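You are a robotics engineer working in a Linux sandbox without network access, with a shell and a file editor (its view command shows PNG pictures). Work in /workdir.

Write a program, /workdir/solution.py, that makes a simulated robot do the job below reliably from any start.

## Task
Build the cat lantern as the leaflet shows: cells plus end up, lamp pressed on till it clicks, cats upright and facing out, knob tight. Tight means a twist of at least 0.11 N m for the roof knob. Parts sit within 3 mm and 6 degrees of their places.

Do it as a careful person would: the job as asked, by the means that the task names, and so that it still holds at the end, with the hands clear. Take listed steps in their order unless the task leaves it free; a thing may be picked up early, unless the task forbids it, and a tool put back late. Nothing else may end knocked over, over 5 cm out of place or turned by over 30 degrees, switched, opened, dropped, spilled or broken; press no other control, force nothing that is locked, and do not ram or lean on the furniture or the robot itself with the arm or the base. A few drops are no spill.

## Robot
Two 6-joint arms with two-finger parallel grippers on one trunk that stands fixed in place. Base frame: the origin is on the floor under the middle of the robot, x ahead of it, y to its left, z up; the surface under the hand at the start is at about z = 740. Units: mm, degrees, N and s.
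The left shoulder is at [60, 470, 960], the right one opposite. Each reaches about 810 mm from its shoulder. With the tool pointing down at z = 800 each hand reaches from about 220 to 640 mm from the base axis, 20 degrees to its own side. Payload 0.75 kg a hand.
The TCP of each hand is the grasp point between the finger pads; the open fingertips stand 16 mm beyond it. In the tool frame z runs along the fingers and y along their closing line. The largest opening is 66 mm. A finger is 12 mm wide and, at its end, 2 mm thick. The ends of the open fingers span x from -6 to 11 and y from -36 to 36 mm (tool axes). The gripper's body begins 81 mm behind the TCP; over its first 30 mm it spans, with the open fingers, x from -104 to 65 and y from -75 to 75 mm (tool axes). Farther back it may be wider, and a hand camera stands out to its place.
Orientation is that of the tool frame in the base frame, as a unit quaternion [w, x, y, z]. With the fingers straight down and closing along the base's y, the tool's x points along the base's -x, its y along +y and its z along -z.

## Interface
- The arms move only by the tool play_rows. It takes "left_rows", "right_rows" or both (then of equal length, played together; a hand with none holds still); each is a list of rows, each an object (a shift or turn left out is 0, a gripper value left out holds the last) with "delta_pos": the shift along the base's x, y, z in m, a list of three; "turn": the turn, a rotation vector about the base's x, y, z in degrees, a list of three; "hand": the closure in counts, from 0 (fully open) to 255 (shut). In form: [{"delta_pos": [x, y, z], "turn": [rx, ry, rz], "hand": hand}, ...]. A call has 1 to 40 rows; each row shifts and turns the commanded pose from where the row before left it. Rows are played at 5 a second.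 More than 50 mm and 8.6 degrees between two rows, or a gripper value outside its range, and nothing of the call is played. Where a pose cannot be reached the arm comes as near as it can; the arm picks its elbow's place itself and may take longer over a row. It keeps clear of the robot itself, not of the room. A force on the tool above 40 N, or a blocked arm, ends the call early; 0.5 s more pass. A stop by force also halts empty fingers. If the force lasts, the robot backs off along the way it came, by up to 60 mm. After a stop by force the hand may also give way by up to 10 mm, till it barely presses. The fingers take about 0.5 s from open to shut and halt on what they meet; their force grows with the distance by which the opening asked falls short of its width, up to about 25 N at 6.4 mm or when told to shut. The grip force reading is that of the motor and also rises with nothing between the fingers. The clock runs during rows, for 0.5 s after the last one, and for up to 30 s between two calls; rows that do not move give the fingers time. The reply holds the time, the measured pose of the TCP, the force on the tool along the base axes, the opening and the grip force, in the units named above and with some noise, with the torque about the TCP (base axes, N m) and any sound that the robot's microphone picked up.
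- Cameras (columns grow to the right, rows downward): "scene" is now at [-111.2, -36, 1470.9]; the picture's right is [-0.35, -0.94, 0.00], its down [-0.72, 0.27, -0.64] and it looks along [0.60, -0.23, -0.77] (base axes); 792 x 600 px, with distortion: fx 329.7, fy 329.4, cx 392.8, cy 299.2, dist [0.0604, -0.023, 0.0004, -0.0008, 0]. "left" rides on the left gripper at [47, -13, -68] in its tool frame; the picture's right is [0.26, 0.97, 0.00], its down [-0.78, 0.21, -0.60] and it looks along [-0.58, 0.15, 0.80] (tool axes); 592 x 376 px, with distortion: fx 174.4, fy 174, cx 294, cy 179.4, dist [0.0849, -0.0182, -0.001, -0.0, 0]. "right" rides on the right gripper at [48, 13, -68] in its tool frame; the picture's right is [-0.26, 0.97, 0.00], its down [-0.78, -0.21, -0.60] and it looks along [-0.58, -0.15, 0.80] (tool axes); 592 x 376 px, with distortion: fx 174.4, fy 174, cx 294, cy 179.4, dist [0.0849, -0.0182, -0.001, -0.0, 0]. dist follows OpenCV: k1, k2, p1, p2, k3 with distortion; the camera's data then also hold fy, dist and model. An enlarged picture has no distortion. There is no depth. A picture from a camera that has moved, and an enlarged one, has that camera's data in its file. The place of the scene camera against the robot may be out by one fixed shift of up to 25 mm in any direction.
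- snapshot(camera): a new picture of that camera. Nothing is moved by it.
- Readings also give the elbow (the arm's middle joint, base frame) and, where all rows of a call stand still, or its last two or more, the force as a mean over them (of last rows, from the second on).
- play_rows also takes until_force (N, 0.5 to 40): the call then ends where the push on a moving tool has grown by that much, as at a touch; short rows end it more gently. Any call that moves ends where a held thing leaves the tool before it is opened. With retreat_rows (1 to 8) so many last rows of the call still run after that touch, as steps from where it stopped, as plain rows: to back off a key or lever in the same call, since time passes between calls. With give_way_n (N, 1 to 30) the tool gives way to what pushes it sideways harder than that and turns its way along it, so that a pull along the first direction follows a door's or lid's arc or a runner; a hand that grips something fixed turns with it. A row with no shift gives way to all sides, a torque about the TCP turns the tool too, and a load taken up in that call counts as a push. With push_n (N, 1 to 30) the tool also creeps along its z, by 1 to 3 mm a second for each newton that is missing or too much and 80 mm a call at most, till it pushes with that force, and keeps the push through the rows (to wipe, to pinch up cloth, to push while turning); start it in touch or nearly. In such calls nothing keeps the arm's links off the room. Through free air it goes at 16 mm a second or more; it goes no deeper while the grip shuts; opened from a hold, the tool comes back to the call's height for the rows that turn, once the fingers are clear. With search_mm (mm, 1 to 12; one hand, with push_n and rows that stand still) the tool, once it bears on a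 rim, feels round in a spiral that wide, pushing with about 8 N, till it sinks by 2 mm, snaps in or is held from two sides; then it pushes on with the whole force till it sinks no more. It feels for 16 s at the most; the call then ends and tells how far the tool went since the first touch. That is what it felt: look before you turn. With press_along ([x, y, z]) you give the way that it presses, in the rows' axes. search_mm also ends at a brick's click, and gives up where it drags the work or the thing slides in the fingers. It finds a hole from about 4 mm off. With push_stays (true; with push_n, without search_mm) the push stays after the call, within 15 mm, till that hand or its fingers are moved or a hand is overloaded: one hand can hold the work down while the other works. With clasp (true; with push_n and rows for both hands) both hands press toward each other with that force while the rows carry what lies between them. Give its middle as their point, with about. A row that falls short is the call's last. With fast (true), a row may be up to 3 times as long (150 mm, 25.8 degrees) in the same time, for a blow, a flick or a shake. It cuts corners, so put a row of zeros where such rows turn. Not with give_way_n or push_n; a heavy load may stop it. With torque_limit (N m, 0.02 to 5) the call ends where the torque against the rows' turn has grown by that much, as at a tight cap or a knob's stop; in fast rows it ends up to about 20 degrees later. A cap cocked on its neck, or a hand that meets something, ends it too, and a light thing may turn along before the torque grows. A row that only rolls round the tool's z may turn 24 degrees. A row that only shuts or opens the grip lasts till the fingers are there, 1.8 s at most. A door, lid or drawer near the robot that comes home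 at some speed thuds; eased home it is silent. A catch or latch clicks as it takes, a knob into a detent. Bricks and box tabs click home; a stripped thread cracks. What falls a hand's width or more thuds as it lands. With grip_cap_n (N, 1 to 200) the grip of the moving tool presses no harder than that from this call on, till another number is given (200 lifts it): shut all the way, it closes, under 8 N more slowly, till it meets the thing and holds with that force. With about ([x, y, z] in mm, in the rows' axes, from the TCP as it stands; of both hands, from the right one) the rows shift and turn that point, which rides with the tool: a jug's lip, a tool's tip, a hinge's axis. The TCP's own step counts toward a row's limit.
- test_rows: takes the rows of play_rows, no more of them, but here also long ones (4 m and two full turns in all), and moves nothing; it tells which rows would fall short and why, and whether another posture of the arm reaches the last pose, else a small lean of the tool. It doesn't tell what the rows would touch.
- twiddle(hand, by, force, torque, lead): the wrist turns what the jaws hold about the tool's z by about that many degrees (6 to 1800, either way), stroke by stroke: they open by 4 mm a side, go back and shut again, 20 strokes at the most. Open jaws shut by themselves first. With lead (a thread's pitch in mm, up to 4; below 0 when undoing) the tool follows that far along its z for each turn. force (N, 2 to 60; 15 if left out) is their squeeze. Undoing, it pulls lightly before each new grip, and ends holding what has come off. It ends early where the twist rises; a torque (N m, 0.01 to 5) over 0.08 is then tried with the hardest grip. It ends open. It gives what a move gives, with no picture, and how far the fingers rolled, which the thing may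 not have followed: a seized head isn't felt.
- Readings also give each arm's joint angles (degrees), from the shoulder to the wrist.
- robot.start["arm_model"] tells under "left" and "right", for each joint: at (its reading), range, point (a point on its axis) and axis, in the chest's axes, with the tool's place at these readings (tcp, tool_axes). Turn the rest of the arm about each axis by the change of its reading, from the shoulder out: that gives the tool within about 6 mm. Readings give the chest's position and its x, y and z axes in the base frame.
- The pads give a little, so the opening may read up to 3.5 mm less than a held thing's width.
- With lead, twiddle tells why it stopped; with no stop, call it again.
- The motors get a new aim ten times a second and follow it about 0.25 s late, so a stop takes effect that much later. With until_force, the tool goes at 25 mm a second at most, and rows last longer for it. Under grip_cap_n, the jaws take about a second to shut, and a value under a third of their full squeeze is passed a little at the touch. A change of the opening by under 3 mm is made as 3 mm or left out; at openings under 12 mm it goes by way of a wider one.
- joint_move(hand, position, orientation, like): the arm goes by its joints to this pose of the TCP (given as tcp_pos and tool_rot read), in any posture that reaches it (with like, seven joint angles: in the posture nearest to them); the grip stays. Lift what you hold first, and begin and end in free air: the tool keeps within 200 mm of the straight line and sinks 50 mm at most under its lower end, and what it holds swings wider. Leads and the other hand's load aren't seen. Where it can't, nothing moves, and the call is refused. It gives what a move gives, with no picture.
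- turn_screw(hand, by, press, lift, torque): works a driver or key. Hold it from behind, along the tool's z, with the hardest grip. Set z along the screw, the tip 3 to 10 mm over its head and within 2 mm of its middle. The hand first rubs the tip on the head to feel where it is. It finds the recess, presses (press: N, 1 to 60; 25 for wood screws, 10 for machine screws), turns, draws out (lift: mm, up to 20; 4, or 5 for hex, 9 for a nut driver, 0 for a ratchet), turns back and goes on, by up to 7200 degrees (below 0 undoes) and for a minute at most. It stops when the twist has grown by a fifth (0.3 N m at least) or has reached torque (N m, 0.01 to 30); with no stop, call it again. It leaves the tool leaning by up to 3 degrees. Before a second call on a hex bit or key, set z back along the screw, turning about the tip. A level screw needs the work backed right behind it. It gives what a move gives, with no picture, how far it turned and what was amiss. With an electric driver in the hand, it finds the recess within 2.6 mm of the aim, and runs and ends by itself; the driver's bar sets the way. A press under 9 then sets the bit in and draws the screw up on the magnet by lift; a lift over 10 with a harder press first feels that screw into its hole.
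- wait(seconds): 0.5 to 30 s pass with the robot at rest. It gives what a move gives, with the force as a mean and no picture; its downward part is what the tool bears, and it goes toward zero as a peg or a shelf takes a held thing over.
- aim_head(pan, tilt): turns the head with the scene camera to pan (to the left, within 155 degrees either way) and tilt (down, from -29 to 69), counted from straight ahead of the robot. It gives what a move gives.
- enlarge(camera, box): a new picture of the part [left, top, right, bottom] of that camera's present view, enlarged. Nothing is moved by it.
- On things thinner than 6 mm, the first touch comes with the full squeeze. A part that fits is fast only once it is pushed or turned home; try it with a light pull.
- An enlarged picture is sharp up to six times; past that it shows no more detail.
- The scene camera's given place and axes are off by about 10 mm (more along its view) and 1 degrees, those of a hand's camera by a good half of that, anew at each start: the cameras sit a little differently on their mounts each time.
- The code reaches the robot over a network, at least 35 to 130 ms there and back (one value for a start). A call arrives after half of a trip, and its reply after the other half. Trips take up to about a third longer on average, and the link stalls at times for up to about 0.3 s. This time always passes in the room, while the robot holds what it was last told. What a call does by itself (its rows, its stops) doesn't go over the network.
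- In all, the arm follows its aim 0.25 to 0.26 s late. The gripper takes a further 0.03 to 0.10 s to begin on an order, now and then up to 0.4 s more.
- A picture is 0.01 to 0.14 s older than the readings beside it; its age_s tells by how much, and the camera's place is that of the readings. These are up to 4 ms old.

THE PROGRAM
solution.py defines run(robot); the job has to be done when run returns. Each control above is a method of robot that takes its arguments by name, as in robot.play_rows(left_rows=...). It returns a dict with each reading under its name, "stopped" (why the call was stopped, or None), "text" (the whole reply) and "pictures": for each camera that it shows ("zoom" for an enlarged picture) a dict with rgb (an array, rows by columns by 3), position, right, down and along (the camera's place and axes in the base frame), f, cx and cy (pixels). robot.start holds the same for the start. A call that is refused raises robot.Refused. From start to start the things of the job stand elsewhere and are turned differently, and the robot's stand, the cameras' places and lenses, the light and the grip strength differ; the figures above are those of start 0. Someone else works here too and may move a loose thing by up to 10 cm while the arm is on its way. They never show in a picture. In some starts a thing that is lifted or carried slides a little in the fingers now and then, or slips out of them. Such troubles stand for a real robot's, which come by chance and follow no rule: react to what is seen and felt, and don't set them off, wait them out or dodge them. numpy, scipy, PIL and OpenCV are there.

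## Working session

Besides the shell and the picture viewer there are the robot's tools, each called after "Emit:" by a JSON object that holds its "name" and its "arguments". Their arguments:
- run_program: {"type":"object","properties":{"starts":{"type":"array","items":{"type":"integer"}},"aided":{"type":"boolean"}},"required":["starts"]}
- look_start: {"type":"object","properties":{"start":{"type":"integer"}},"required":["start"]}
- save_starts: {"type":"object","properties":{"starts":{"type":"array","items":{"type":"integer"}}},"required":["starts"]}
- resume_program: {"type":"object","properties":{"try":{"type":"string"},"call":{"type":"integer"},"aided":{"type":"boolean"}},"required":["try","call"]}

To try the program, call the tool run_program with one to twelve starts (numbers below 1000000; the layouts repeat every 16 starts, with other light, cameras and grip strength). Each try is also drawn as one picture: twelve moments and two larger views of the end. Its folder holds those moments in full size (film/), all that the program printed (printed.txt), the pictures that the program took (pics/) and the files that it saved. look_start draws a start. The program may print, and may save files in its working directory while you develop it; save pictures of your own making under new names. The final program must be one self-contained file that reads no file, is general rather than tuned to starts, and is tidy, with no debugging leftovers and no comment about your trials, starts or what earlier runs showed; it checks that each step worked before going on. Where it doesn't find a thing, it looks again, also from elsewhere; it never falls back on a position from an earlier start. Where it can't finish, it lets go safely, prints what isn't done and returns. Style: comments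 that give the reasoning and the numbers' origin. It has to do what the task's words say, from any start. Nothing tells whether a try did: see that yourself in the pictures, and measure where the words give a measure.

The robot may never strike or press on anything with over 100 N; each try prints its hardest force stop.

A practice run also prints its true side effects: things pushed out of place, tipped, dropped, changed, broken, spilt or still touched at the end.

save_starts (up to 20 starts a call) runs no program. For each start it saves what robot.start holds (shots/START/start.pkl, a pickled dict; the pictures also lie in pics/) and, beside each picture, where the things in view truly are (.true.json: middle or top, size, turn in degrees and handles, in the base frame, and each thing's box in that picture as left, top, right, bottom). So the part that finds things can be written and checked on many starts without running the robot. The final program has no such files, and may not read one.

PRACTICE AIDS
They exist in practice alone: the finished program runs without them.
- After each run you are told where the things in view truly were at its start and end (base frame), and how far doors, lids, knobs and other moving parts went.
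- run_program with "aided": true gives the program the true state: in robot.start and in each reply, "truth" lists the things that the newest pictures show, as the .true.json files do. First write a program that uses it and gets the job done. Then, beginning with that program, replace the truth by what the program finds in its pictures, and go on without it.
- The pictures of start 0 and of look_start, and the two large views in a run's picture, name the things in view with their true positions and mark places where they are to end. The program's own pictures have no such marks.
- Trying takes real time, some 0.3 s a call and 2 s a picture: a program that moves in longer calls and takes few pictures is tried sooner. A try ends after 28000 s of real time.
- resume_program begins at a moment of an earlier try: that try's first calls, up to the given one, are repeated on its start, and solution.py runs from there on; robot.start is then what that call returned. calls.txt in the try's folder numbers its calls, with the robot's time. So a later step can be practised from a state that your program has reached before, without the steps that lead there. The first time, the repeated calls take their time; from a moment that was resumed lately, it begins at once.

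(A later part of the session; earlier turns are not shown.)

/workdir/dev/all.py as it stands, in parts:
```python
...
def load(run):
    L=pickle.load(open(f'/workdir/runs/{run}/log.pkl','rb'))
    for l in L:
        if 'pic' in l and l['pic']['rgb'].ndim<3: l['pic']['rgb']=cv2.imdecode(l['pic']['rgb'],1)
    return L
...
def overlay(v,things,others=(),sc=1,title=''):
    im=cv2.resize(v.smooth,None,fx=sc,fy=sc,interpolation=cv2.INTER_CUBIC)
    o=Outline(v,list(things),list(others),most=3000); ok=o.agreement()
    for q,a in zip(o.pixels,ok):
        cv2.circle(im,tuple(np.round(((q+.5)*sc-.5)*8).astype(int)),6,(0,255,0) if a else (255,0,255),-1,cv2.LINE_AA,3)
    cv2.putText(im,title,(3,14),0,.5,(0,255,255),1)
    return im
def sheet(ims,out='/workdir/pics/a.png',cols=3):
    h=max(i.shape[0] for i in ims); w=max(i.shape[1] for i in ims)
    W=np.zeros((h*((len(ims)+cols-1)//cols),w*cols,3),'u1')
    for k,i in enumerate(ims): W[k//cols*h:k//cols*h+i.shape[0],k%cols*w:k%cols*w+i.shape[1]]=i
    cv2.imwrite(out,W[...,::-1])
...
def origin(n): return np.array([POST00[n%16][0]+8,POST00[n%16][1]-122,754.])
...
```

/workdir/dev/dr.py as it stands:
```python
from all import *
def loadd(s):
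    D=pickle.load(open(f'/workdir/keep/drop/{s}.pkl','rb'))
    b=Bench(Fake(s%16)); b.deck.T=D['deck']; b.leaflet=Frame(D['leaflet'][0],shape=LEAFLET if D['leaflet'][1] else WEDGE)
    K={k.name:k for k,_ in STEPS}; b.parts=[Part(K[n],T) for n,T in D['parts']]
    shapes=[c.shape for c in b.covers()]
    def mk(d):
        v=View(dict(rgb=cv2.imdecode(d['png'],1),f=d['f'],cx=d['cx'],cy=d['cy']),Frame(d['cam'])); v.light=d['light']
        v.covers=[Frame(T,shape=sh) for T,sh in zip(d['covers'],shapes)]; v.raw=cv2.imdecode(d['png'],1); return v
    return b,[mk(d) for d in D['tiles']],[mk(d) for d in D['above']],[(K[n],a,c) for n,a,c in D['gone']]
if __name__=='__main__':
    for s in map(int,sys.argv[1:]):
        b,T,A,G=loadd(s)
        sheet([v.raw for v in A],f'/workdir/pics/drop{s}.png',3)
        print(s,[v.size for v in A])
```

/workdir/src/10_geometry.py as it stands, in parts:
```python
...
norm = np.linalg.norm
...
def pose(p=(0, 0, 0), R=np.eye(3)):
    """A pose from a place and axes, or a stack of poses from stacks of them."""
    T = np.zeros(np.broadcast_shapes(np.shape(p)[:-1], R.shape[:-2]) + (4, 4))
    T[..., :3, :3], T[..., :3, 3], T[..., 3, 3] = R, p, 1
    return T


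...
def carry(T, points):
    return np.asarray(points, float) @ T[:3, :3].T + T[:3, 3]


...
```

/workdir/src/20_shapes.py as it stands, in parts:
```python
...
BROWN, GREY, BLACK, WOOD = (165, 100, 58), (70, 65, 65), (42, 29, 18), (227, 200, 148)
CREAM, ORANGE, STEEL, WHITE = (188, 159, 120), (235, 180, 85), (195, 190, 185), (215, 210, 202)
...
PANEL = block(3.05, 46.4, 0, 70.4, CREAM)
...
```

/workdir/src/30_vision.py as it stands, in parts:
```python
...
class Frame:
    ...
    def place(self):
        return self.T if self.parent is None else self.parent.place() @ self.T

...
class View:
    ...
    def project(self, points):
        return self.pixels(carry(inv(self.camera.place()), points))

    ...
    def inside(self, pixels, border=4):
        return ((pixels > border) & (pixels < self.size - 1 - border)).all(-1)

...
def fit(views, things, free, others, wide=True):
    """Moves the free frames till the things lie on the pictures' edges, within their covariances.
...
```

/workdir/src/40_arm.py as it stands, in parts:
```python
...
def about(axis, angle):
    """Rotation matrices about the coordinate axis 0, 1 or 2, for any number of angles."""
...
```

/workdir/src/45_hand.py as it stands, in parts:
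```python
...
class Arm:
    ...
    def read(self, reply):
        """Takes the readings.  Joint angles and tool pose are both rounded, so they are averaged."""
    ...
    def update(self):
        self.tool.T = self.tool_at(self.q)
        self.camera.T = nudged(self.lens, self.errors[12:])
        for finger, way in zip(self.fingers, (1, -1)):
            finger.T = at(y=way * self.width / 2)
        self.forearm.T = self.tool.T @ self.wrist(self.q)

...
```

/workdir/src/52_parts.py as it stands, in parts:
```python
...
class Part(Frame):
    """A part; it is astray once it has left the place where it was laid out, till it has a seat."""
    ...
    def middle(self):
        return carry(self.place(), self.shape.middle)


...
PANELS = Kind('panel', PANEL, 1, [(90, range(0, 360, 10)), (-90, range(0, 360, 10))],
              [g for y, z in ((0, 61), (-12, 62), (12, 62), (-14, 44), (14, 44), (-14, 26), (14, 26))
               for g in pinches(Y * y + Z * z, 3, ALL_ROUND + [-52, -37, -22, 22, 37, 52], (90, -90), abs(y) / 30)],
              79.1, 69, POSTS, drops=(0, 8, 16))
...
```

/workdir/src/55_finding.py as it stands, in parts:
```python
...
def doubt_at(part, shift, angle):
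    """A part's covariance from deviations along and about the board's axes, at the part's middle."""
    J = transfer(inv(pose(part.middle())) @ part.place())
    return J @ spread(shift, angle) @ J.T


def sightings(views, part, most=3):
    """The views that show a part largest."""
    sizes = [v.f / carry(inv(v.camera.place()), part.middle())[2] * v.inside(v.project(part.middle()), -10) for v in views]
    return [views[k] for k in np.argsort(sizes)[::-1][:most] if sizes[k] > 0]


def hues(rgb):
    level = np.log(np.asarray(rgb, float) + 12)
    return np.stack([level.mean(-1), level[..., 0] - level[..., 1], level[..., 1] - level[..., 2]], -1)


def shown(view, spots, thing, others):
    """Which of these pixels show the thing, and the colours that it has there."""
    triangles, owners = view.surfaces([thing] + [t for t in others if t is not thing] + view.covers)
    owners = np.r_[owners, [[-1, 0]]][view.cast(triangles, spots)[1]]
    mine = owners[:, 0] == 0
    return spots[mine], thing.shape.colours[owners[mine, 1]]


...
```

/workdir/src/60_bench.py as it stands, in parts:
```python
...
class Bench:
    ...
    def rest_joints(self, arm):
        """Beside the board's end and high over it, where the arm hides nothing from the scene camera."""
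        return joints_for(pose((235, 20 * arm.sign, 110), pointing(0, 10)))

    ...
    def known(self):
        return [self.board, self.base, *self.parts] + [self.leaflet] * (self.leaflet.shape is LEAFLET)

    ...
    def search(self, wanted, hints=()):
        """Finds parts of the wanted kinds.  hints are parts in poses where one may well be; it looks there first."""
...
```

View /workdir/pics/drop64.png

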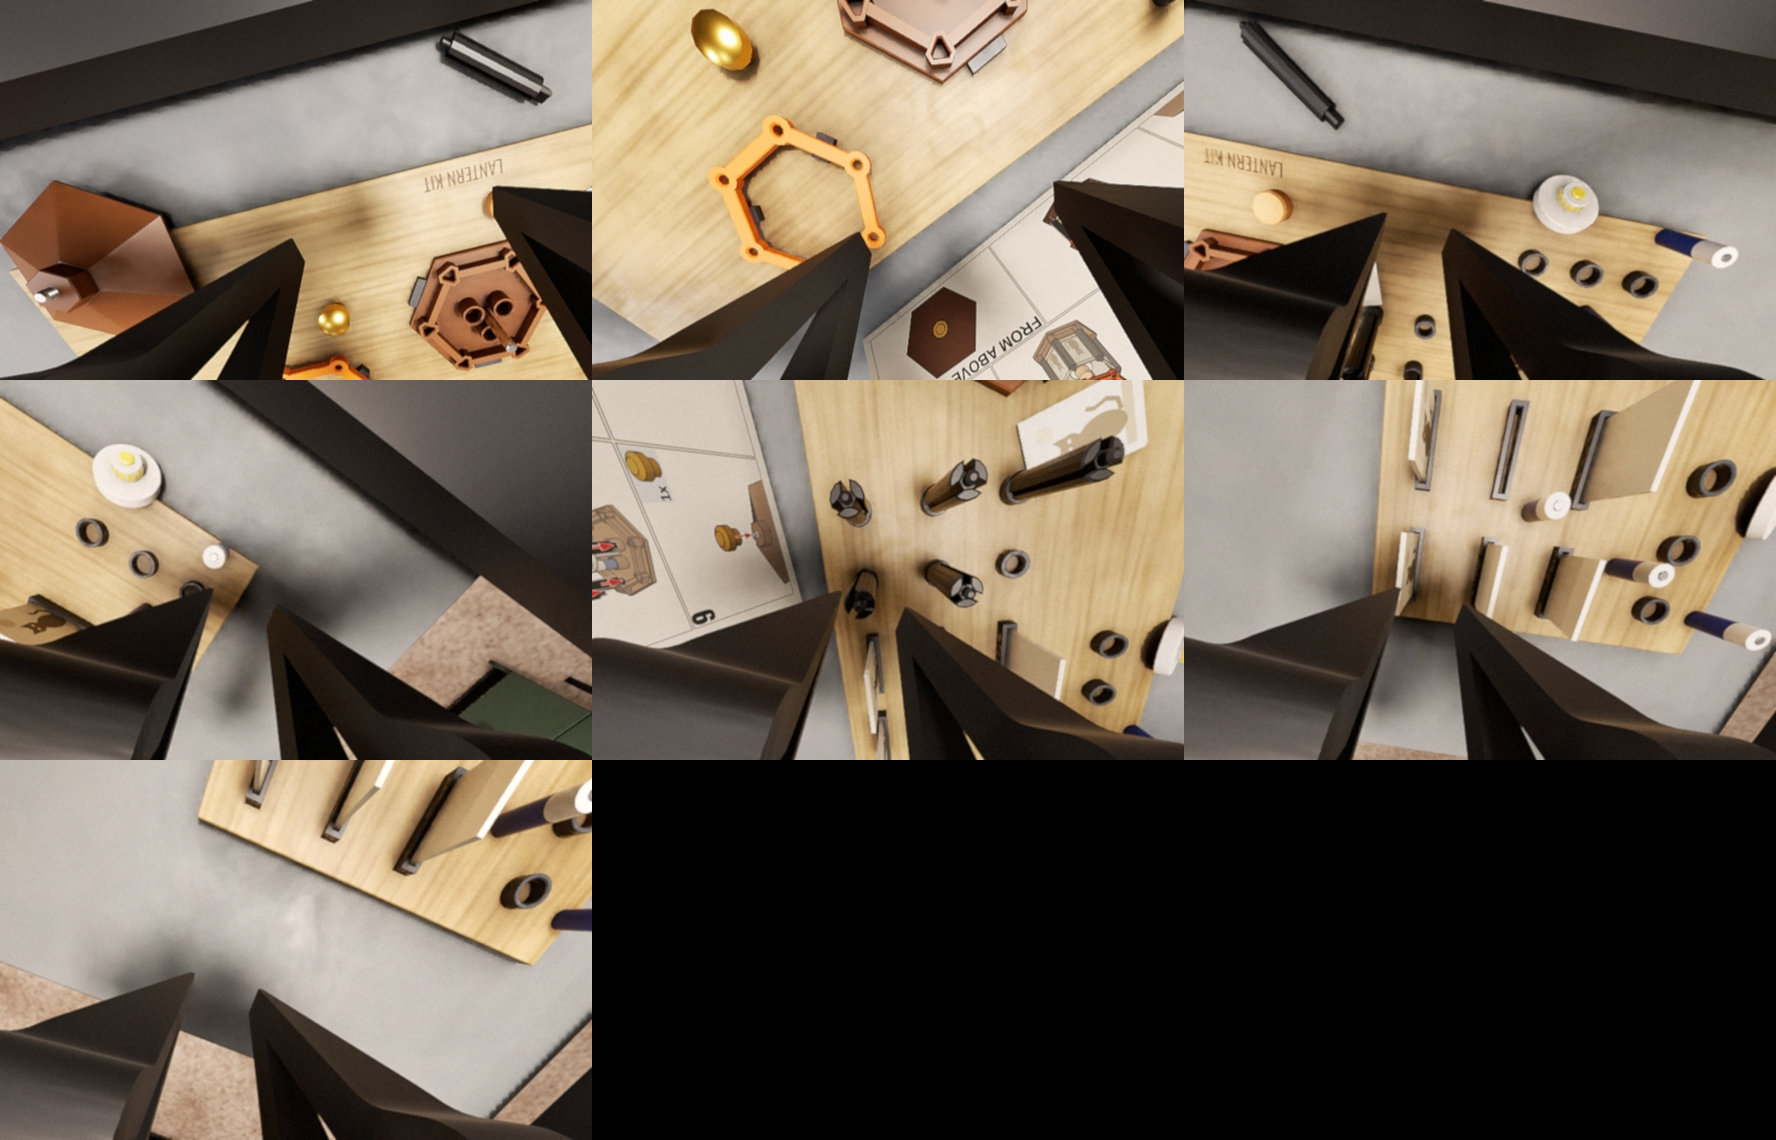

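View /workdir/pics/drop71.png

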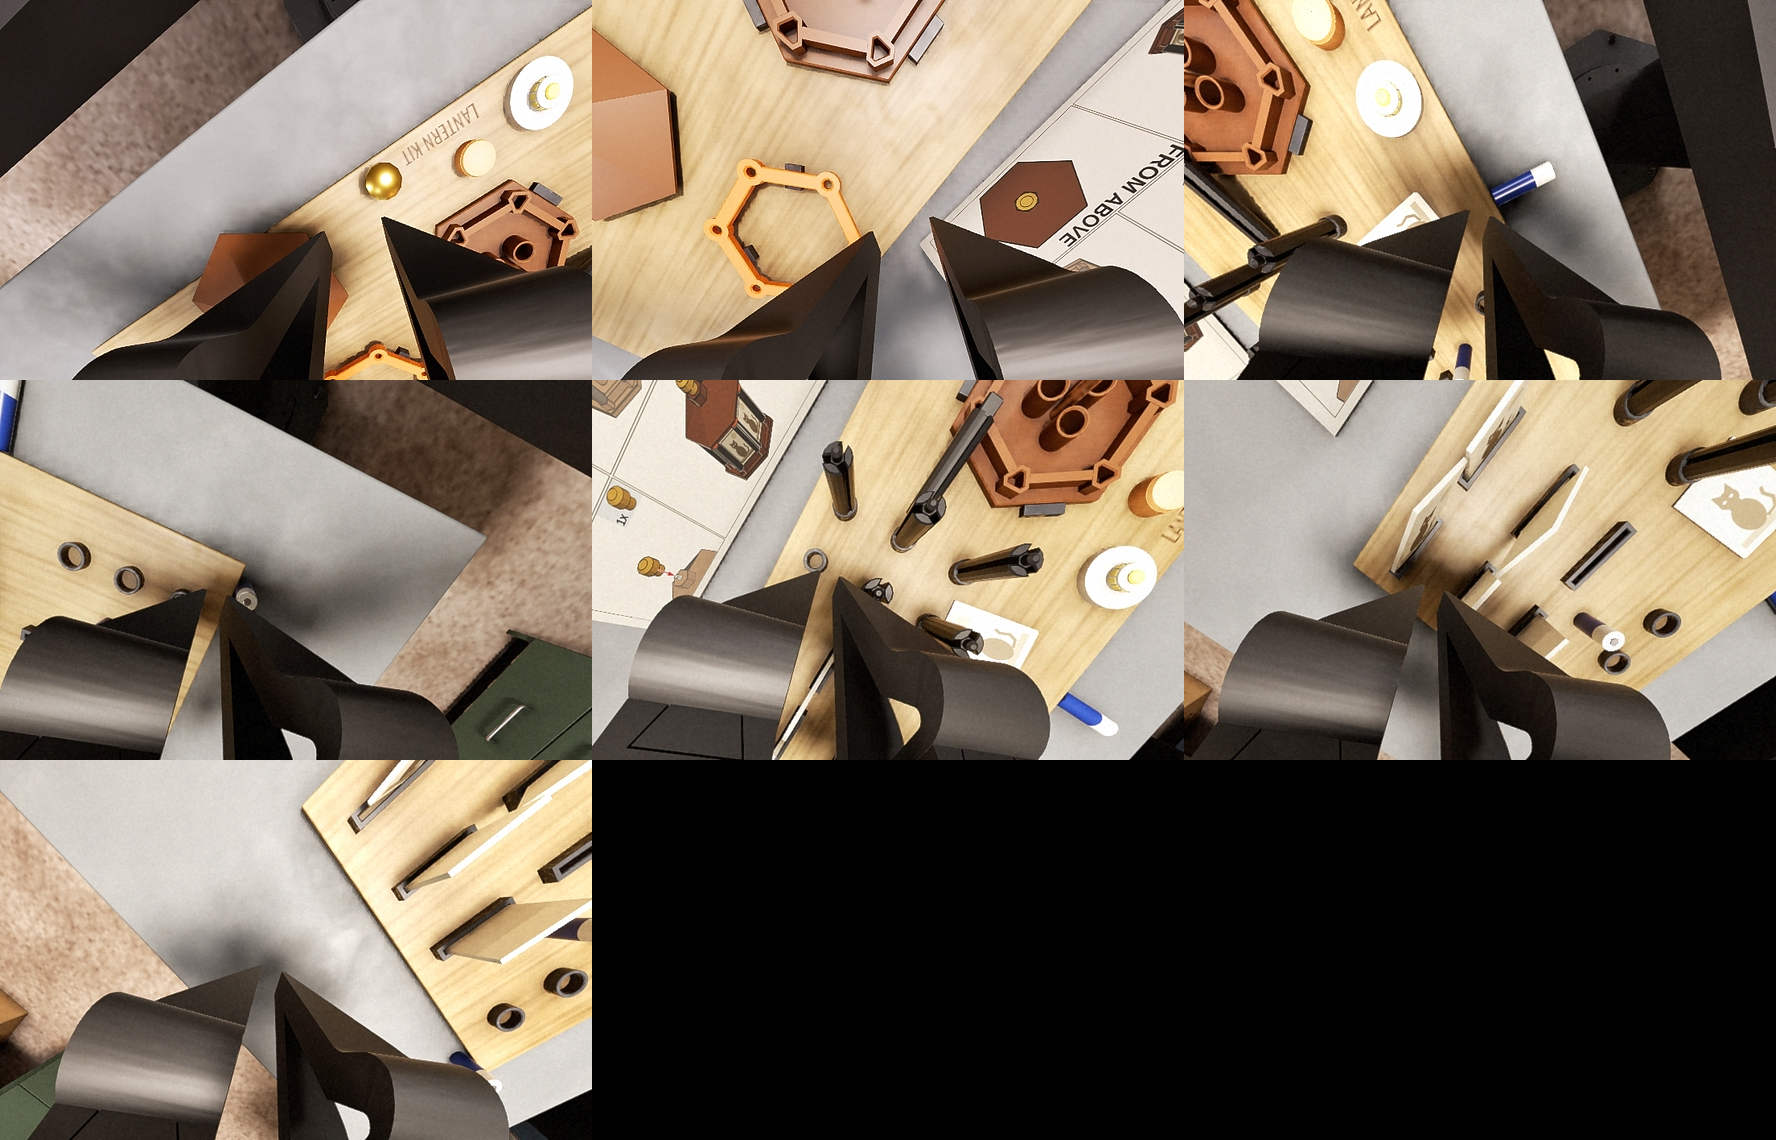

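```bash
cd /workdir
cat > dev/s3.py <<'E'
from dr import *
def dbg(*a): print('  ',*[('%.2f'%x if isinstance(x,(float,np.floating)) else x) for x in a])
import all as A; A.dbg=dbg
for s in map(int,sys.argv[1:]):
    b,T,V,G=loadd(s); t=time.time(); print(s,[(k.name,c[:3,3].round()) for k,a,c in G])
    L=pickle.load(open(f'/workdir/runs/021_start{s}/log.pkl','rb'))
    tr={}
    for n,a,r in L[-40:]:
        for x in r.get('truth',[]):
            if 'centre' in x and ('post' in x['name'] or 'panel' in x['name']): tr[x['name'],tuple(x['centre'])]=x
    for (n,c),x in tr.items():
        c=np.array(c)-origin(s)
        if not any(norm(p.middle()-c)<6 for p in b.parts): print('     true',n,c)
    for a in b.arms: a.q=b.rest_joints(a); a.width=66; a.update()
    b.overview=lambda:T
    n=[0]
    def above(p):
        n[0]+=1
        return V if n[0]==1 else []
    b.views_from_above=above
    b.near_view=lambda *a:[]
    n0=len(b.parts)
    try: b.search([k for k,a,c in G],[Part(k,c) for k,a,c in G])
    except Trouble as e: print('  ',e)
    print('   %.0f s'%(time.time()-t),flush=True)
    sheet([overlay(v,b.parts[n0:],b.known()) for v in V+T[1:3]+T[4:]],f'/workdir/pics/drop{s}.png',3)
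E
cd dev && (python s3.py 64 65 67 > /tmp/a.txt 2>&1 & python s3.py 71 72 74 > /tmp/b.txt 2>&1; wait); cat /tmp/a.txt /tmp/b.txt
```

```text
Still running in the background as job /tmp/bash_jobs.1000/b9aee62fa4b9 (pid 531).
```

```bash
cat /tmp/a.txt /tmp/b.txt; ps aux | grep s3.py | head; free -m
```

```text
64 [('panel', array([ -8., 245.,  19.])), ('post', array([102., 172.,  27.])), ('panel', array([-11., 325.,  22.])), ('panel', array([-72.,  94.,  83.])), ('post', array([-78.,  77.,  98.]))]
     true corner post [ -8. 172.  47.]
     true corner post [102. 172.  47.]
     true cat panel [ -5. 325.  35.]
     true cat panel [-10. 245.  35.]
     true cat panel [-47.  96.   1.]
     true corner post [ -9. 171.  47.]
     true corner post [ -8. 171.  66.]
     true corner post [-79.  78. 143.]
     true corner post [-180.   30.   -3.]
     true corner post [-187.   35.   -6.]
   doubtful panel 0.46 [121.06 152.48   1.43] 85.86
   doubtful panel 0.45 [-153.17  551.3   -12.37] 92.68
   doubtful panel 0.44 [ -7.92 246.7   50.99] 1.91
   doubtful panel 0.43 [-107.27  154.71    1.95] 86.70
   doubtful panel 0.43 [ 88.1  552.05 -12.45] 90.50
   doubtful panel 0.43 [-47.4   96.06   1.65] 91.07
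   doubtful panel 0.41 [-11.87 322.13  54.07] 2.29
   doubtful panel 0.40 [54.   92.05  1.43] 91.66
   doubtful panel 0.40 [ -98.73 -108.57    1.54] 90.99
   doubtful panel 0.39 [-83.23 332.69   1.56] 90.66
   doubtful panel 0.37 [-111.74  -15.53    1.44] 89.69
   doubtful panel 0.37 [ 76.44 333.85   1.43] 93.58
   doubtful panel 0.35 [-70.7   97.21 117.74] 1.15
   doubtful panel 0.33 [-30.85 224.08   2.01] 94.76
   doubtful post 0.33 [130.62 176.04   8.39] 87.91
   doubtful panel 0.33 [ 16.45 230.37   1.59] 89.42
   doubtful panel 0.32 [ 22.58 333.79   1.48] 94.06
   doubtful panel 0.32 [-112.16 -191.67    1.51] 94.72
   doubtful post 0.27 [-187.56   35.35   -3.5 ] 90.33
   found panel 0.44 [ -7.92 246.7   50.99] 1.91
   found panel 0.43 [-47.4   96.06   1.65] 91.07
   found panel 0.43 [-134.88  550.94  -12.52] 88.56
   a post is nowhere to be seen
   951 s
71 [('panel', array([ 47., 243.,  20.])), ('post', array([ 46., 172.,  21.])), ('panel', array([102., 326.,  24.])), ('panel', array([-80., 160.,  62.])), ('post', array([36., 13., 98.]))]
     true corner post [ -1. 173.  48.]
     true corner post [ 47. 172.  47.]
     true corner post [102. 172.  47.]
     true cat panel [-54. 161.   1.]
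     true cat panel [ 49. 261.  41.]
     true cat panel [105. 308.  41.]
     true corner post [103. 172.  67.]
     true corner post [ 36.  13. 143.]
     true corner post [ 9. 54. 29.]
     true corner post [46. 68. 19.]
   found post 0.67 [56.44 66.03  8.23] 95.25
   doubtful panel 0.52 [-100.12  345.3     1.43] 87.76
   found panel 0.55 [-100.09  345.31    1.38] 87.74
   doubtful panel 0.52 [-99.16 -93.35   1.52] 86.01
   found panel 0.54 [-99.18 -93.22   1.51] 85.52
   doubtful panel 0.48 [145.24 551.2  -12.46] 92.36
   found panel 0.51 [145.29 551.39 -12.42] 92.83
   doubtful post 0.34 [ 45.18 172.36  60.52] 5.35
   a post is nowhere to be seen
   655 s
agent      976  0.0  0.0   3612  1832 ?        R    10:31   0:00 grep s3.py
               total        used        free      shared  buff/cache   available
Mem:            3984        1009        2757          13         506        2974
Swap:              0           0           0
```

```bash
kill -- -$(cat /tmp/bash_jobs.1000/b9aee62fa4b9/pid); cd /workdir
cat > dev/s4.py <<'E'
from dr import *
for s in (64,65,67,71,72,74):
    b,T,V,G=loadd(s)
    L=pickle.load(open(f'/workdir/runs/021_start{s}/log.pkl','rb'))
    tr={}
    k0=[k for k,(n,a,r) in enumerate(L) if n=='wait'][-1]
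    for n,a,r in L[k0+1:]:
        for x in r.get('truth',[]):
            if 'centre' in x and ('post' in x['name'] or 'panel' in x['name']): tr[x['name'],tuple(x['centre'])]=x
    print(s)
    for (n,c),x in tr.items():
        c=np.array(c)-origin(s)
        if not any(norm(p.middle()-c)<6 for p in b.parts): print('     true',n,c,{k:v for k,v in x.items() if k not in('name','centre','box')})
E
cd dev && python s4.py
```

```text
64
     true corner post [-187.   35.   -6.] {'size': [17.0, 17.0, 90.0], 'yaw': -34.0, 'tilt': 90, 'foot_top_z': [737.0, 760.0]}
     true corner post [102. 172.  47.] {'size': [17.0, 17.0, 90.0], 'yaw': -69.0, 'tilt': 0, 'foot_top_z': [755.0, 846.0]}
     true cat panel [ -5. 325.  35.] {'size': [46.0, 3.0, 71.0], 'yaw': -90.0, 'tilt': 5, 'foot_top_z': [754.0, 825.0]}
     true cat panel [-10. 245.  35.] {'size': [46.0, 3.0, 71.0], 'yaw': -90.0, 'tilt': 5, 'foot_top_z': [754.0, 825.0]}
     true cat panel [-47.  96.   1.] {'size': [46.0, 3.0, 71.0], 'yaw': -73.0, 'tilt': 90, 'foot_top_z': [754.0, 757.0]}
65
     true corner post [ -8. 172.  47.] {'size': [17.0, 17.0, 90.0], 'yaw': -90.0, 'tilt': 0, 'foot_top_z': [755.0, 846.0]}
     true corner post [ 8. 25. 53.] {'size': [17.0, 17.0, 90.0], 'yaw': -91.0, 'tilt': 0, 'foot_top_z': [762.0, 853.0]}
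     true cat panel [ -6. 325.  35.] {'size': [46.0, 3.0, 71.0], 'yaw': -90.0, 'tilt': 5, 'foot_top_z': [754.0, 825.0]}
     true cat panel [-66. 131.   1.] {'size': [46.0, 3.0, 71.0], 'yaw': -80.0, 'tilt': 90, 'foot_top_z': [754.0, 757.0]}
     true cat panel [104. 325.  35.] {'size': [46.0, 3.0, 71.0], 'yaw': -90.0, 'tilt': 5, 'foot_top_z': [754.0, 825.0]}
67
     true corner post [ -8. 172.  47.] {'size': [17.0, 17.0, 90.0], 'yaw': -90.0, 'tilt': 0, 'foot_top_z': [755.0, 846.0]}
     true corner post [-40.  66.  19.] {'size': [17.0, 17.0, 90.0], 'yaw': -171.0, 'tilt': 72, 'foot_top_z': [751.0, 795.0]}
     true cat panel [-26. 131.  22.] {'size': [46.0, 3.0, 71.0], 'yaw': -177.0, 'tilt': 90, 'foot_top_z': [754.0, 797.0]}
     true cat panel [102. 325.  35.] {'size': [46.0, 3.0, 71.0], 'yaw': -90.0, 'tilt': 0, 'foot_top_z': [754.0, 825.0]}
     true cat panel [ 99. 245.  35.] {'size': [46.0, 3.0, 71.0], 'yaw': -90.0, 'tilt': 5, 'foot_top_z': [754.0, 825.0]}
71
     true corner post [ 47. 172.  47.] {'size': [17.0, 17.0, 90.0], 'yaw': -90.0, 'tilt': 0, 'foot_top_z': [755.0, 846.0]}
     true corner post [46. 68. 19.] {'size': [17.0, 17.0, 90.0], 'yaw': 124.0, 'tilt': 107, 'foot_top_z': [750.0, 796.0]}
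     true cat panel [-54. 161.   1.] {'size': [46.0, 3.0, 71.0], 'yaw': -81.0, 'tilt': 90, 'foot_top_z': [754.0, 757.0]}
     true cat panel [ 49. 261.  41.] {'size': [46.0, 3.0, 71.0], 'yaw': -88.0, 'tilt': 42, 'foot_top_z': [753.0, 836.0]}
     true cat panel [105. 308.  41.] {'size': [46.0, 3.0, 71.0], 'yaw': -93.0, 'tilt': 38, 'foot_top_z': [753.0, 837.0]}
72
     true corner post [33. 72. 45.] {'size': [17.0, 17.0, 90.0], 'yaw': -90.0, 'tilt': 0, 'foot_top_z': [754.0, 845.0]}
     true corner post [ 59. 141.  12.] {'size': [17.0, 17.0, 90.0], 'yaw': -116.0, 'tilt': 97, 'foot_top_z': [750.0, 783.0]}
     true cat panel [-10. 324.  35.] {'size': [46.0, 3.0, 71.0], 'yaw': -90.0, 'tilt': 5, 'foot_top_z': [754.0, 825.0]}
     true cat panel [-43. 231.  10.] {'size': [46.0, 3.0, 71.0], 'yaw': -90.0, 'tilt': 75, 'foot_top_z': [753.0, 775.0]}
     true cat panel [ 48. 245.  36.] {'size': [46.0, 3.0, 71.0], 'yaw': -90.0, 'tilt': 2, 'foot_top_z': [754.0, 825.0]}
74
     true corner post [-72.   0.  21.] {'size': [17.0, 17.0, 90.0], 'yaw': -77.0, 'tilt': 110, 'foot_top_z': [749.0, 800.0]}
     true corner post [41. 78. 20.] {'size': [17.0, 17.0, 90.0], 'yaw': -91.0, 'tilt': 86, 'foot_top_z': [762.0, 786.0]}
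     true cat panel [ -5. 325.  35.] {'size': [46.0, 3.0, 71.0], 'yaw': -90.0, 'tilt': 5, 'foot_top_z': [754.0, 825.0]}
     true cat panel [-58. 189.   1.] {'size': [46.0, 3.0, 71.0], 'yaw': -123.0, 'tilt': 90, 'foot_top_z': [754.0, 757.0]}
     true cat panel [ 47. 245.  35.] {'size': [46.0, 3.0, 71.0], 'yaw': -90.0, 'tilt': 0, 'foot_top_z': [754.0, 825.0]}
```

```bash
cd /workdir && cat > dev/c1.py <<'E'
from dr import *
FL={64:((-47,96),-73),65:((-66,131),-80),71:((-54,161),-81),74:((-58,189),-123)}
ims=[]
def rect(v,T,sc=4):
    y,z=np.meshgrid(np.arange(26,-26,-1/sc),np.arange(73,-3,-1/sc))
    P=carry(T,np.stack([0*y-1.5,y,z],-1).reshape(-1,3))
    return cv2.remap(v.raw,np.float32(v.project(P)).reshape(*y.shape,2),None,cv2.INTER_LINEAR)
for s,(c,yaw) in FL.items():
    b,T,V,G=loadd(s); best=None
    for a in (yaw,yaw+90):
        p=Part(PANELS,pose((*c,1.5),about(2,a)@about(1,90))@pose(-PANEL.middle)); p.cov=doubt_at(p,(1,1,.3),(.5,.5,2))
        vs=sightings(T+V,p); ag=fit(vs,[p],[p],b.known())
        if best is None or ag[0]>best[0][0]: best=(ag,p,vs)
    ag,p,vs=best; print(s,ag[:2],p.middle())
    for v in sightings(T+V,p,5):
        corners=v.project(carry(p.place(),p.points[::5]))
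        spots=np.stack(np.meshgrid(*np.linspace(corners.min(0),corners.max(0),22).T),-1).reshape(-1,2)
        spots,_=shown(v,spots[v.inside(spots)],p,b.known())
        if len(spots)>5: print('    ',len(spots),np.median(hues(v.read(v.smooth,spots)),0)-v.light-hues(WHITE),np.percentile(hues(v.read(v.smooth,spots)),70,axis=0)-v.light-hues(WHITE),v.light)
        ims.append(rect(v,p.T))
    for q in [q for q in b.parts if q.kind is PANELS][:1]:
        ims+= [rect(v,q.T) for v in sightings(T,q,1)]
sheet(ims,cols=8)
print(hues(WHITE),hues(CREAM),hues(WOOD))
E
cd dev && python c1.py
```

```text
64 (np.float64(0.9358600583090378), 343) [-47.33  96.07   1.54]
     306 [ 0.15 -0.03 -0.01] [ 0.15 -0.01  0.03] [0.02 0.02 0.01]
     306 [ 0.1  -0.02  0.03] [0.11 0.01 0.08] [ 0.06  0.01 -0.03]
     181 [0.13 0.01 0.04] [0.14 0.04 0.1 ] [-0.07  0.01 -0.03]
     45 [0.03 0.01 0.02] [0.06 0.02 0.02] [-0.12  0.04  0.04]
65 (np.float64(0.946524064171123), 374) [-65.74 130.63   1.56]
     328 [ 0.18 -0.01 -0.03] [0.19 0.02 0.01] [-0.15 -0.05  0.03]
     338 [ 0.17 -0.01 -0.02] [0.17 0.02 0.03] [-0.13 -0.05  0.01]
     298 [0.16 0.   0.01] [0.16 0.02 0.05] [ 0.03 -0.02 -0.03]
     124 [-0.15  0.03  0.04] [-0.06  0.05  0.06] [-0.05  0.01  0.03]
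71 (np.float64(0.960431654676259), 278) [-54.01 160.38   1.45]
     331 [ 0.15 -0.   -0.01] [0.16 0.02 0.04] [ 0.01 -0.02  0.  ]
     220 [ 0.14 -0.01  0.01] [0.16 0.02 0.07] [ 0.01 -0.02 -0.02]
     263 [ 0.13 -0.    0.01] [0.14 0.03 0.07] [ 0.03 -0.02 -0.02]
     318 [ 0.15 -0.01  0.  ] [0.16 0.02 0.05] [ 0.01 -0.02 -0.01]
     180 [0.12 0.   0.03] [0.13 0.04 0.09] [ 0.04 -0.02 -0.04]
74 (np.float64(0.9396325459317585), 381) [-57.91 189.09   1.64]
     237 [ 0.14 -0.01 -0.05] [ 0.14  0.   -0.01] [ 0.05 -0.01  0.02]
     165 [ 0.11 -0.   -0.03] [0.11 0.01 0.01] [ 0.08 -0.02 -0.  ]
     237 [ 0.13 -0.01 -0.04] [0.14 0.   0.01] [ 0.05 -0.01  0.01]
     157 [ 0.17 -0.    0.  ] [0.18 0.01 0.03] [-0.05 -0.01 -0.02]
     179 [ 0.12 -0.01  0.03] [0.15 0.03 0.11] [ 0.03  0.   -0.04]
[5.4  0.02 0.04] [5.11 0.16 0.26] [5.3  0.12 0.28]
```

View /workdir/pics/a.png

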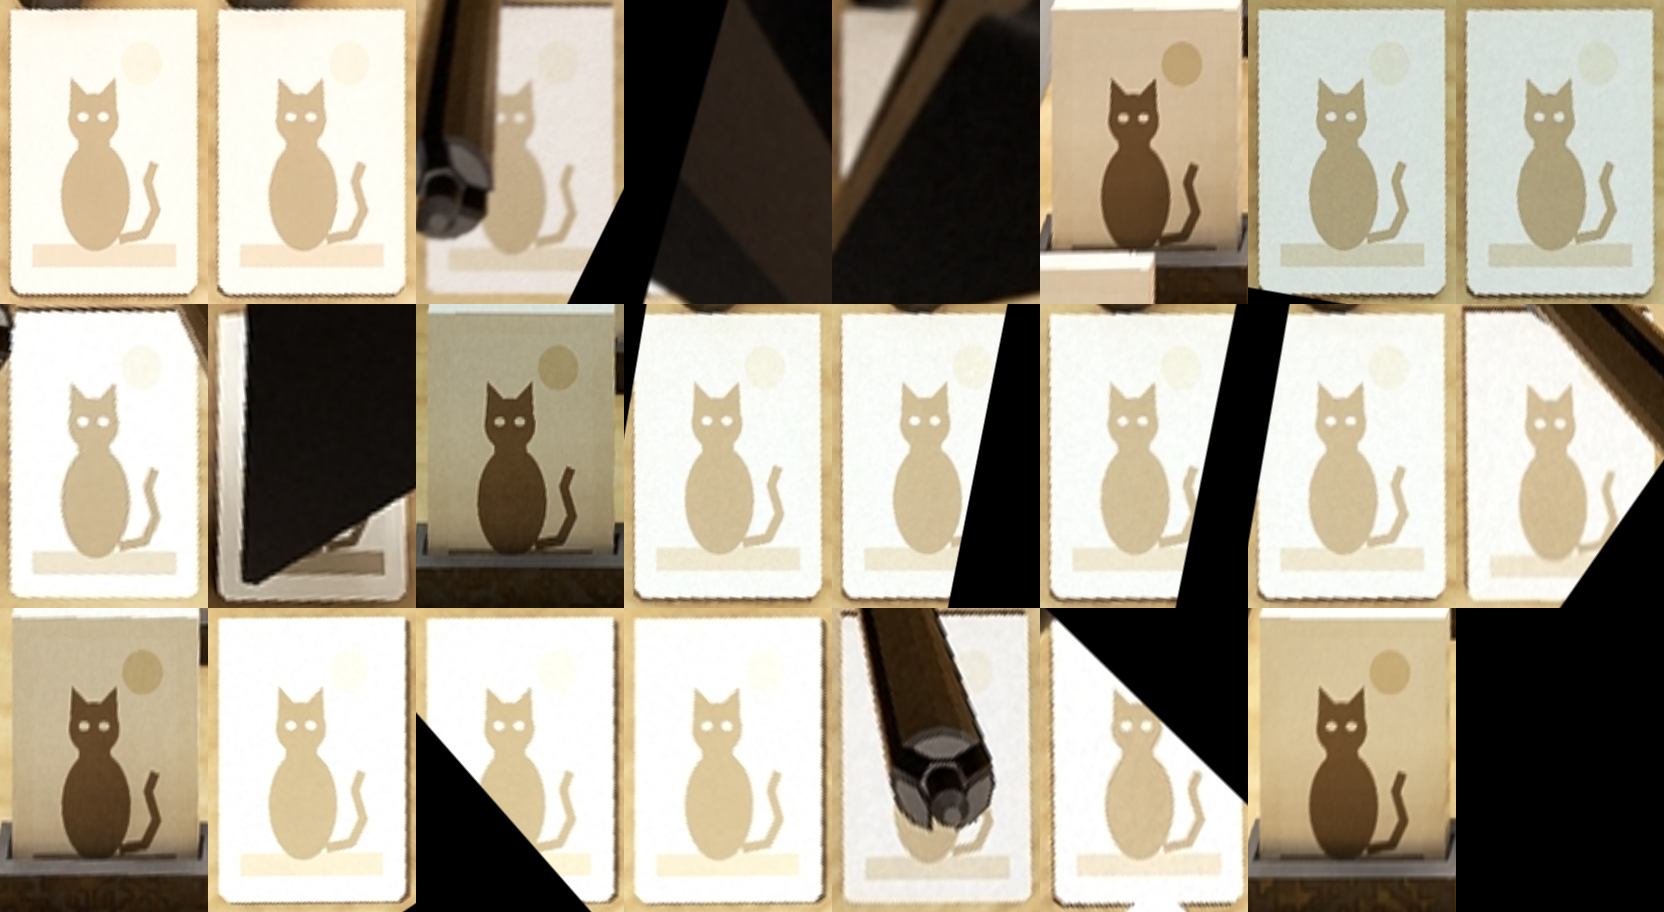

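```bash
cd /workdir && grep "TROUBLE" runs/0{13,18,19,20}_*/out.txt | grep -v "start51\|013_start24" | cut -c6-150 | head -60; cat src/10_geometry.py | sed -n 1,175p
```

```text
013_start21/out.txt: 520.1 #399 TROUBLE the fingers did not get hold of the post
013_start21/out.txt: 598.0 #468 TROUBLE the panel does not sit right
013_start21/out.txt: 701.8 #545 TROUBLE the fingers did not get hold of the panel
013_start21/out.txt: 871.7 #674 TROUBLE the fingers did not get hold of the panel
013_start21/out.txt:1158.2 #806 TROUBLE the knob does not sit right
013_start21/out.txt:1213.4 #865 TROUBLE the knob does not go into its seat
013_start21/out.txt:1250.7 #912 TROUBLE the knob does not go into its seat
013_start21/out.txt:1287.3 #959 TROUBLE the knob does not go into its seat
013_start21/out.txt:1324.6 #1006 TROUBLE the knob does not go into its seat
013_start23/out.txt: 228.5 #121 TROUBLE the cell does not sit right
013_start23/out.txt: 685.6 #562 TROUBLE the fingers did not get hold of the panel
013_start23/out.txt: 740.8 #611 TROUBLE the fingers did not get hold of the panel
013_start23/out.txt: 906.4 #764 TROUBLE the panel does not sit right
013_start23/out.txt: 958.1 #807 TROUBLE the fingers did not get hold of the panel
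013_start23/out.txt:1271.9 #940 TROUBLE the knob does not sit right
013_start23/out.txt:1323.9 #999 TROUBLE the knob does not go into its seat
013_start23/out.txt:1363.9 #1046 TROUBLE the knob does not go into its seat
013_start23/out.txt:1402.7 #1093 TROUBLE the knob does not go into its seat
013_start23/out.txt:1437.6 #1140 TROUBLE the knob does not go into its seat
013_start26/out.txt: 194.1 #88 TROUBLE the cell does not sit right
013_start26/out.txt: 238.4 #125 TROUBLE the cell does not sit right
013_start26/out.txt: 412.2 #274 TROUBLE the lamp does not go into its seat
013_start26/out.txt: 434.1 #293 TROUBLE the lamp is not where it was
018_start32/out.txt:1204.0 #679 TROUBLE the fingers did not get hold of the panel
018_start33/out.txt: 500.9 #259 TROUBLE the diffuser is not where it was
018_start36/out.txt:1653.4 #973 TROUBLE the knob does not go into its seat
018_start36/out.txt:1716.9 #1028 TROUBLE the knob does not go into its seat
018_start36/out.txt:1778.4 #1083 TROUBLE the knob does not go into its seat
018_start36/out.txt:1900.0 #1168 TROUBLE the knob does not go into its seat
018_start36/out.txt:2012.0 #1249 TROUBLE the knob does not go into its seat
018_start36/out.txt:2113.4 #1324 TROUBLE the knob does not go into its seat
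018_start36/out.txt:2230.1 #1409 TROUBLE the knob does not go into its seat
018_start36/out.txt:2338.4 #1489 TROUBLE the knob does not go into its seat
018_start36/out.txt:2415.7 #1554 TROUBLE the knob does not go into its seat
018_start36/out.txt:2495.9 #1619 TROUBLE the knob does not go into its seat
018_start36/out.txt:2557.6 #1674 TROUBLE the knob does not go into its seat
018_start36/out.txt:2646.5 #1744 TROUBLE the knob does not go into its seat
018_start39/out.txt:1293.9 #817 TROUBLE the knob is not where it was
018_start40/out.txt:1628.0 #991 TROUBLE the fingers did not get hold of the knob
018_start40/out.txt:1645.4 #1003 TROUBLE the fingers did not get hold of the knob
018_start40/out.txt:1662.9 #1015 TROUBLE the fingers did not get hold of the knob
018_start40/out.txt:1680.7 #1027 TROUBLE the fingers did not get hold of the knob
019_start59/out.txt: 317.6 #178 TROUBLE the cell is not where it was
019_start59/out.txt: 895.9 #618 TROUBLE the panel does not go into its seat
019_start59/out.txt: 955.9 #673 TROUBLE the panel does not go into its seat
019_start60/out.txt:2199.8 #1694 TROUBLE the knob does not get tight
019_start62/out.txt:1188.2 #869 TROUBLE the fingers did not get hold of the knob
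019_start62/out.txt:1192.0 #877 TROUBLE the knob is not where it was
020_start64/out.txt: 565.9 #328 TROUBLE the post has moved
020_start64/out.txt: 701.0 #439 TROUBLE the post does not go into its seat
020_start64/out.txt: 782.2 #509 TROUBLE the post does not go into its seat
020_start64/out.txt: 861.0 #579 TROUBLE the post does not go into its seat
020_start64/out.txt: 872.1 #588 TROUBLE the post has moved
020_start64/out.txt: 996.0 #682 TROUBLE the post does not go into its seat
020_start64/out.txt:1090.9 #758 TROUBLE the post does not go into its seat
020_start64/out.txt:1102.5 #767 TROUBLE the post has moved
020_start72/out.txt:1068.1 #718 TROUBLE the panel does not sit right
020_start74/out.txt: 212.1 #88 TROUBLE the cell does not sit right
020_start75/out.txt: 831.0 #601 TROUBLE the panel does not go into its seat
020_start75/out.txt: 921.8 #676 TROUBLE the panel does not go into its seat
from contextlib import suppress

import cv2
import numpy as np
from scipy.optimize import linear_sum_assignment
from scipy.spatial import cKDTree
from scipy.spatial.transform import Rotation

# ---------------------------------------------------------------- poses
# A pose is a 4x4 matrix in mm.  A small change of one is a 6-vector in its own
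# axes: a shift in mm, then a turn in degrees.

X, Y, Z = np.eye(3)
RAD = np.pi / 180
norm = np.linalg.norm


def unit(v):
    return v / np.maximum(norm(v, axis=-1, keepdims=True), 1e-12)


def turn(vector):
    """The rotation matrix of a rotation vector in degrees."""
    return cv2.Rodrigues(np.asarray(vector, float) * RAD)[0]


def turn_of(R):
    return Rotation.from_matrix(R[:3, :3]).as_rotvec(degrees=True)


def pose(p=(0, 0, 0), R=np.eye(3)):
    """A pose from a place and axes, or a stack of poses from stacks of them."""
    T = np.zeros(np.broadcast_shapes(np.shape(p)[:-1], R.shape[:-2]) + (4, 4))
    T[..., :3, :3], T[..., :3, 3], T[..., 3, 3] = R, p, 1
    return T


def at(x=0, y=0, z=0, yaw=0):
    return pose((x, y, z), turn(Z * yaw))


def inv(T):
    R = np.swapaxes(T[..., :3, :3], -1, -2)
    return pose(-(R @ T[..., :3, 3:])[..., 0], R)


def carry(T, points):
    return np.asarray(points, float) @ T[:3, :3].T + T[:3, 3]


def nudged(T, change):
    return T @ pose(change[:3], turn(change[3:]))


def change_of(A, B):
    """The change that nudges pose A into pose B."""
    D = inv(A) @ B
    return np.r_[D[:3, 3], turn_of(D)]


def shifted(T, shift):
    return pose(T[..., :3, 3] + shift, T[..., :3, :3])


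def spread(shift, angle):
    """The covariance of a pose from its standard deviations in mm and degrees."""
    return np.diag(np.r_[np.ones(3) * shift, np.ones(3) * angle] ** 2)


def transfer(T):
    """The matrix that turns a change of a frame into that of a frame fixed to it at T."""
    A = np.zeros((6, 6))
    A[:3, :3] = A[3:, 3:] = T[:3, :3].T
    A[:3, 3:] = T[:3, :3].T @ np.cross(np.eye(3), T[:3, 3]).T * RAD
    return A


def heading(angle):
    return np.array([np.cos(angle * RAD), np.sin(angle * RAD), 0])


def bearing(v):
    return np.arctan2(v[1], v[0]) / RAD


def wrapped(angle, period=360):
    return (angle + period / 2) % period - period / 2


def angle_between(a, b):
    return np.arccos(np.clip((unit(a) * unit(b)).sum(-1), -1, 1)) / RAD


# ---------------------------------------------------------------- shapes

class Shape:
    """A surface: triangles with their colours, and the edges that may show in a picture."""

    def __init__(self, triangles, colours, edges, normals, sharp):
        self.triangles, self.colours = triangles, colours
        self.edges, self.normals, self.sharp = edges, normals, sharp
        corners = triangles.reshape(-1, 3)
        self.low, self.high = corners.min(0), corners.max(0)
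        self.middle = (self.low + self.high) / 2
        self.radius = norm(corners - self.middle, axis=1).max()

    def moved(self, T):
        return Shape(carry(T, self.triangles), self.colours, carry(T, self.edges),
                     self.normals @ T[:3, :3].T, self.sharp)

    def around(self, count, phase=0):
        return joined(*(self.moved(at(yaw=phase + k * 360 / count)) for k in range(count)))


def joined(*shapes):
    return Shape(*(np.concatenate([getattr(s, name) for s in shapes])
                   for name in ('triangles', 'colours', 'edges', 'normals', 'sharp')))


def loft(layers, colour):
    """The closed surface through outlines given as (corners, z).

    Corners run anticlockwise; layers go up the outside and down into any hollow.
    colour is one RGB value, or one for each band from the bottom cap to the top cap.
    """
    rings = [np.c_[outline, np.full(len(outline), z)] for outline, z in layers]
    rings = np.array([rings[0] * 0 + rings[0].mean(0), *rings, rings[-1] * 0 + rings[-1].mean(0)])
    ahead = np.roll(rings, -1, axis=1)
    a, b, c, d = rings[:-1], ahead[:-1], ahead[1:], rings[1:]
    normal = unit(np.cross(c - a, d - b))
    paint = np.broadcast_to(np.reshape(colour, (-1, 1, 3)), a.shape).astype(float)
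    triangles = np.concatenate([np.stack([a, b, c], 2)[1:], np.stack([a, c, d], 2)[:-1]])
    colours = np.concatenate([paint[1:], paint[:-1]])
    edges = np.concatenate([np.stack([a, b], 2)[1:], np.stack([a, d], 2)[1:-1]]).reshape(-1, 2, 3)
    normals = np.concatenate([np.stack([normal[:-1], normal[1:]], 2),
                              np.stack([np.roll(normal, 1, axis=1), normal], 2)[1:-1]]).reshape(-1, 2, 3)
    # Faces that meet at over 35 degrees, or differ in colour, show their edge from any side.
    sharp = (normals[:, 0] * normals[:, 1]).sum(1) < np.cos(35 * RAD)
    sharp[:paint[1:, :, 0].size] |= (paint[1:] != paint[:-1]).any(2).ravel()
    return Shape(triangles.reshape(-1, 3, 3), colours.reshape(-1, 3), edges, normals, sharp)


def polygon(count, radius, phase=0):
    return radius * np.array([heading(phase + k * 360 / count)[:2] for k in range(count)])


def slab(x0, x1, y0, y1):
    return np.array([[x1, y1], [x0, y1], [x0, y0], [x1, y0]], float)


def rectangle(x, y):
    return slab(-x / 2, x / 2, -y / 2, y / 2)


def lathe(profile, colour, count=24, phase=0):
    return loft([(polygon(count, r, phase), z) for r, z in profile], colour)


def block(x, y, z0, z1, colour):
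    return loft([(rectangle(x, y), z0), (rectangle(x, y), z1)], colour)
```

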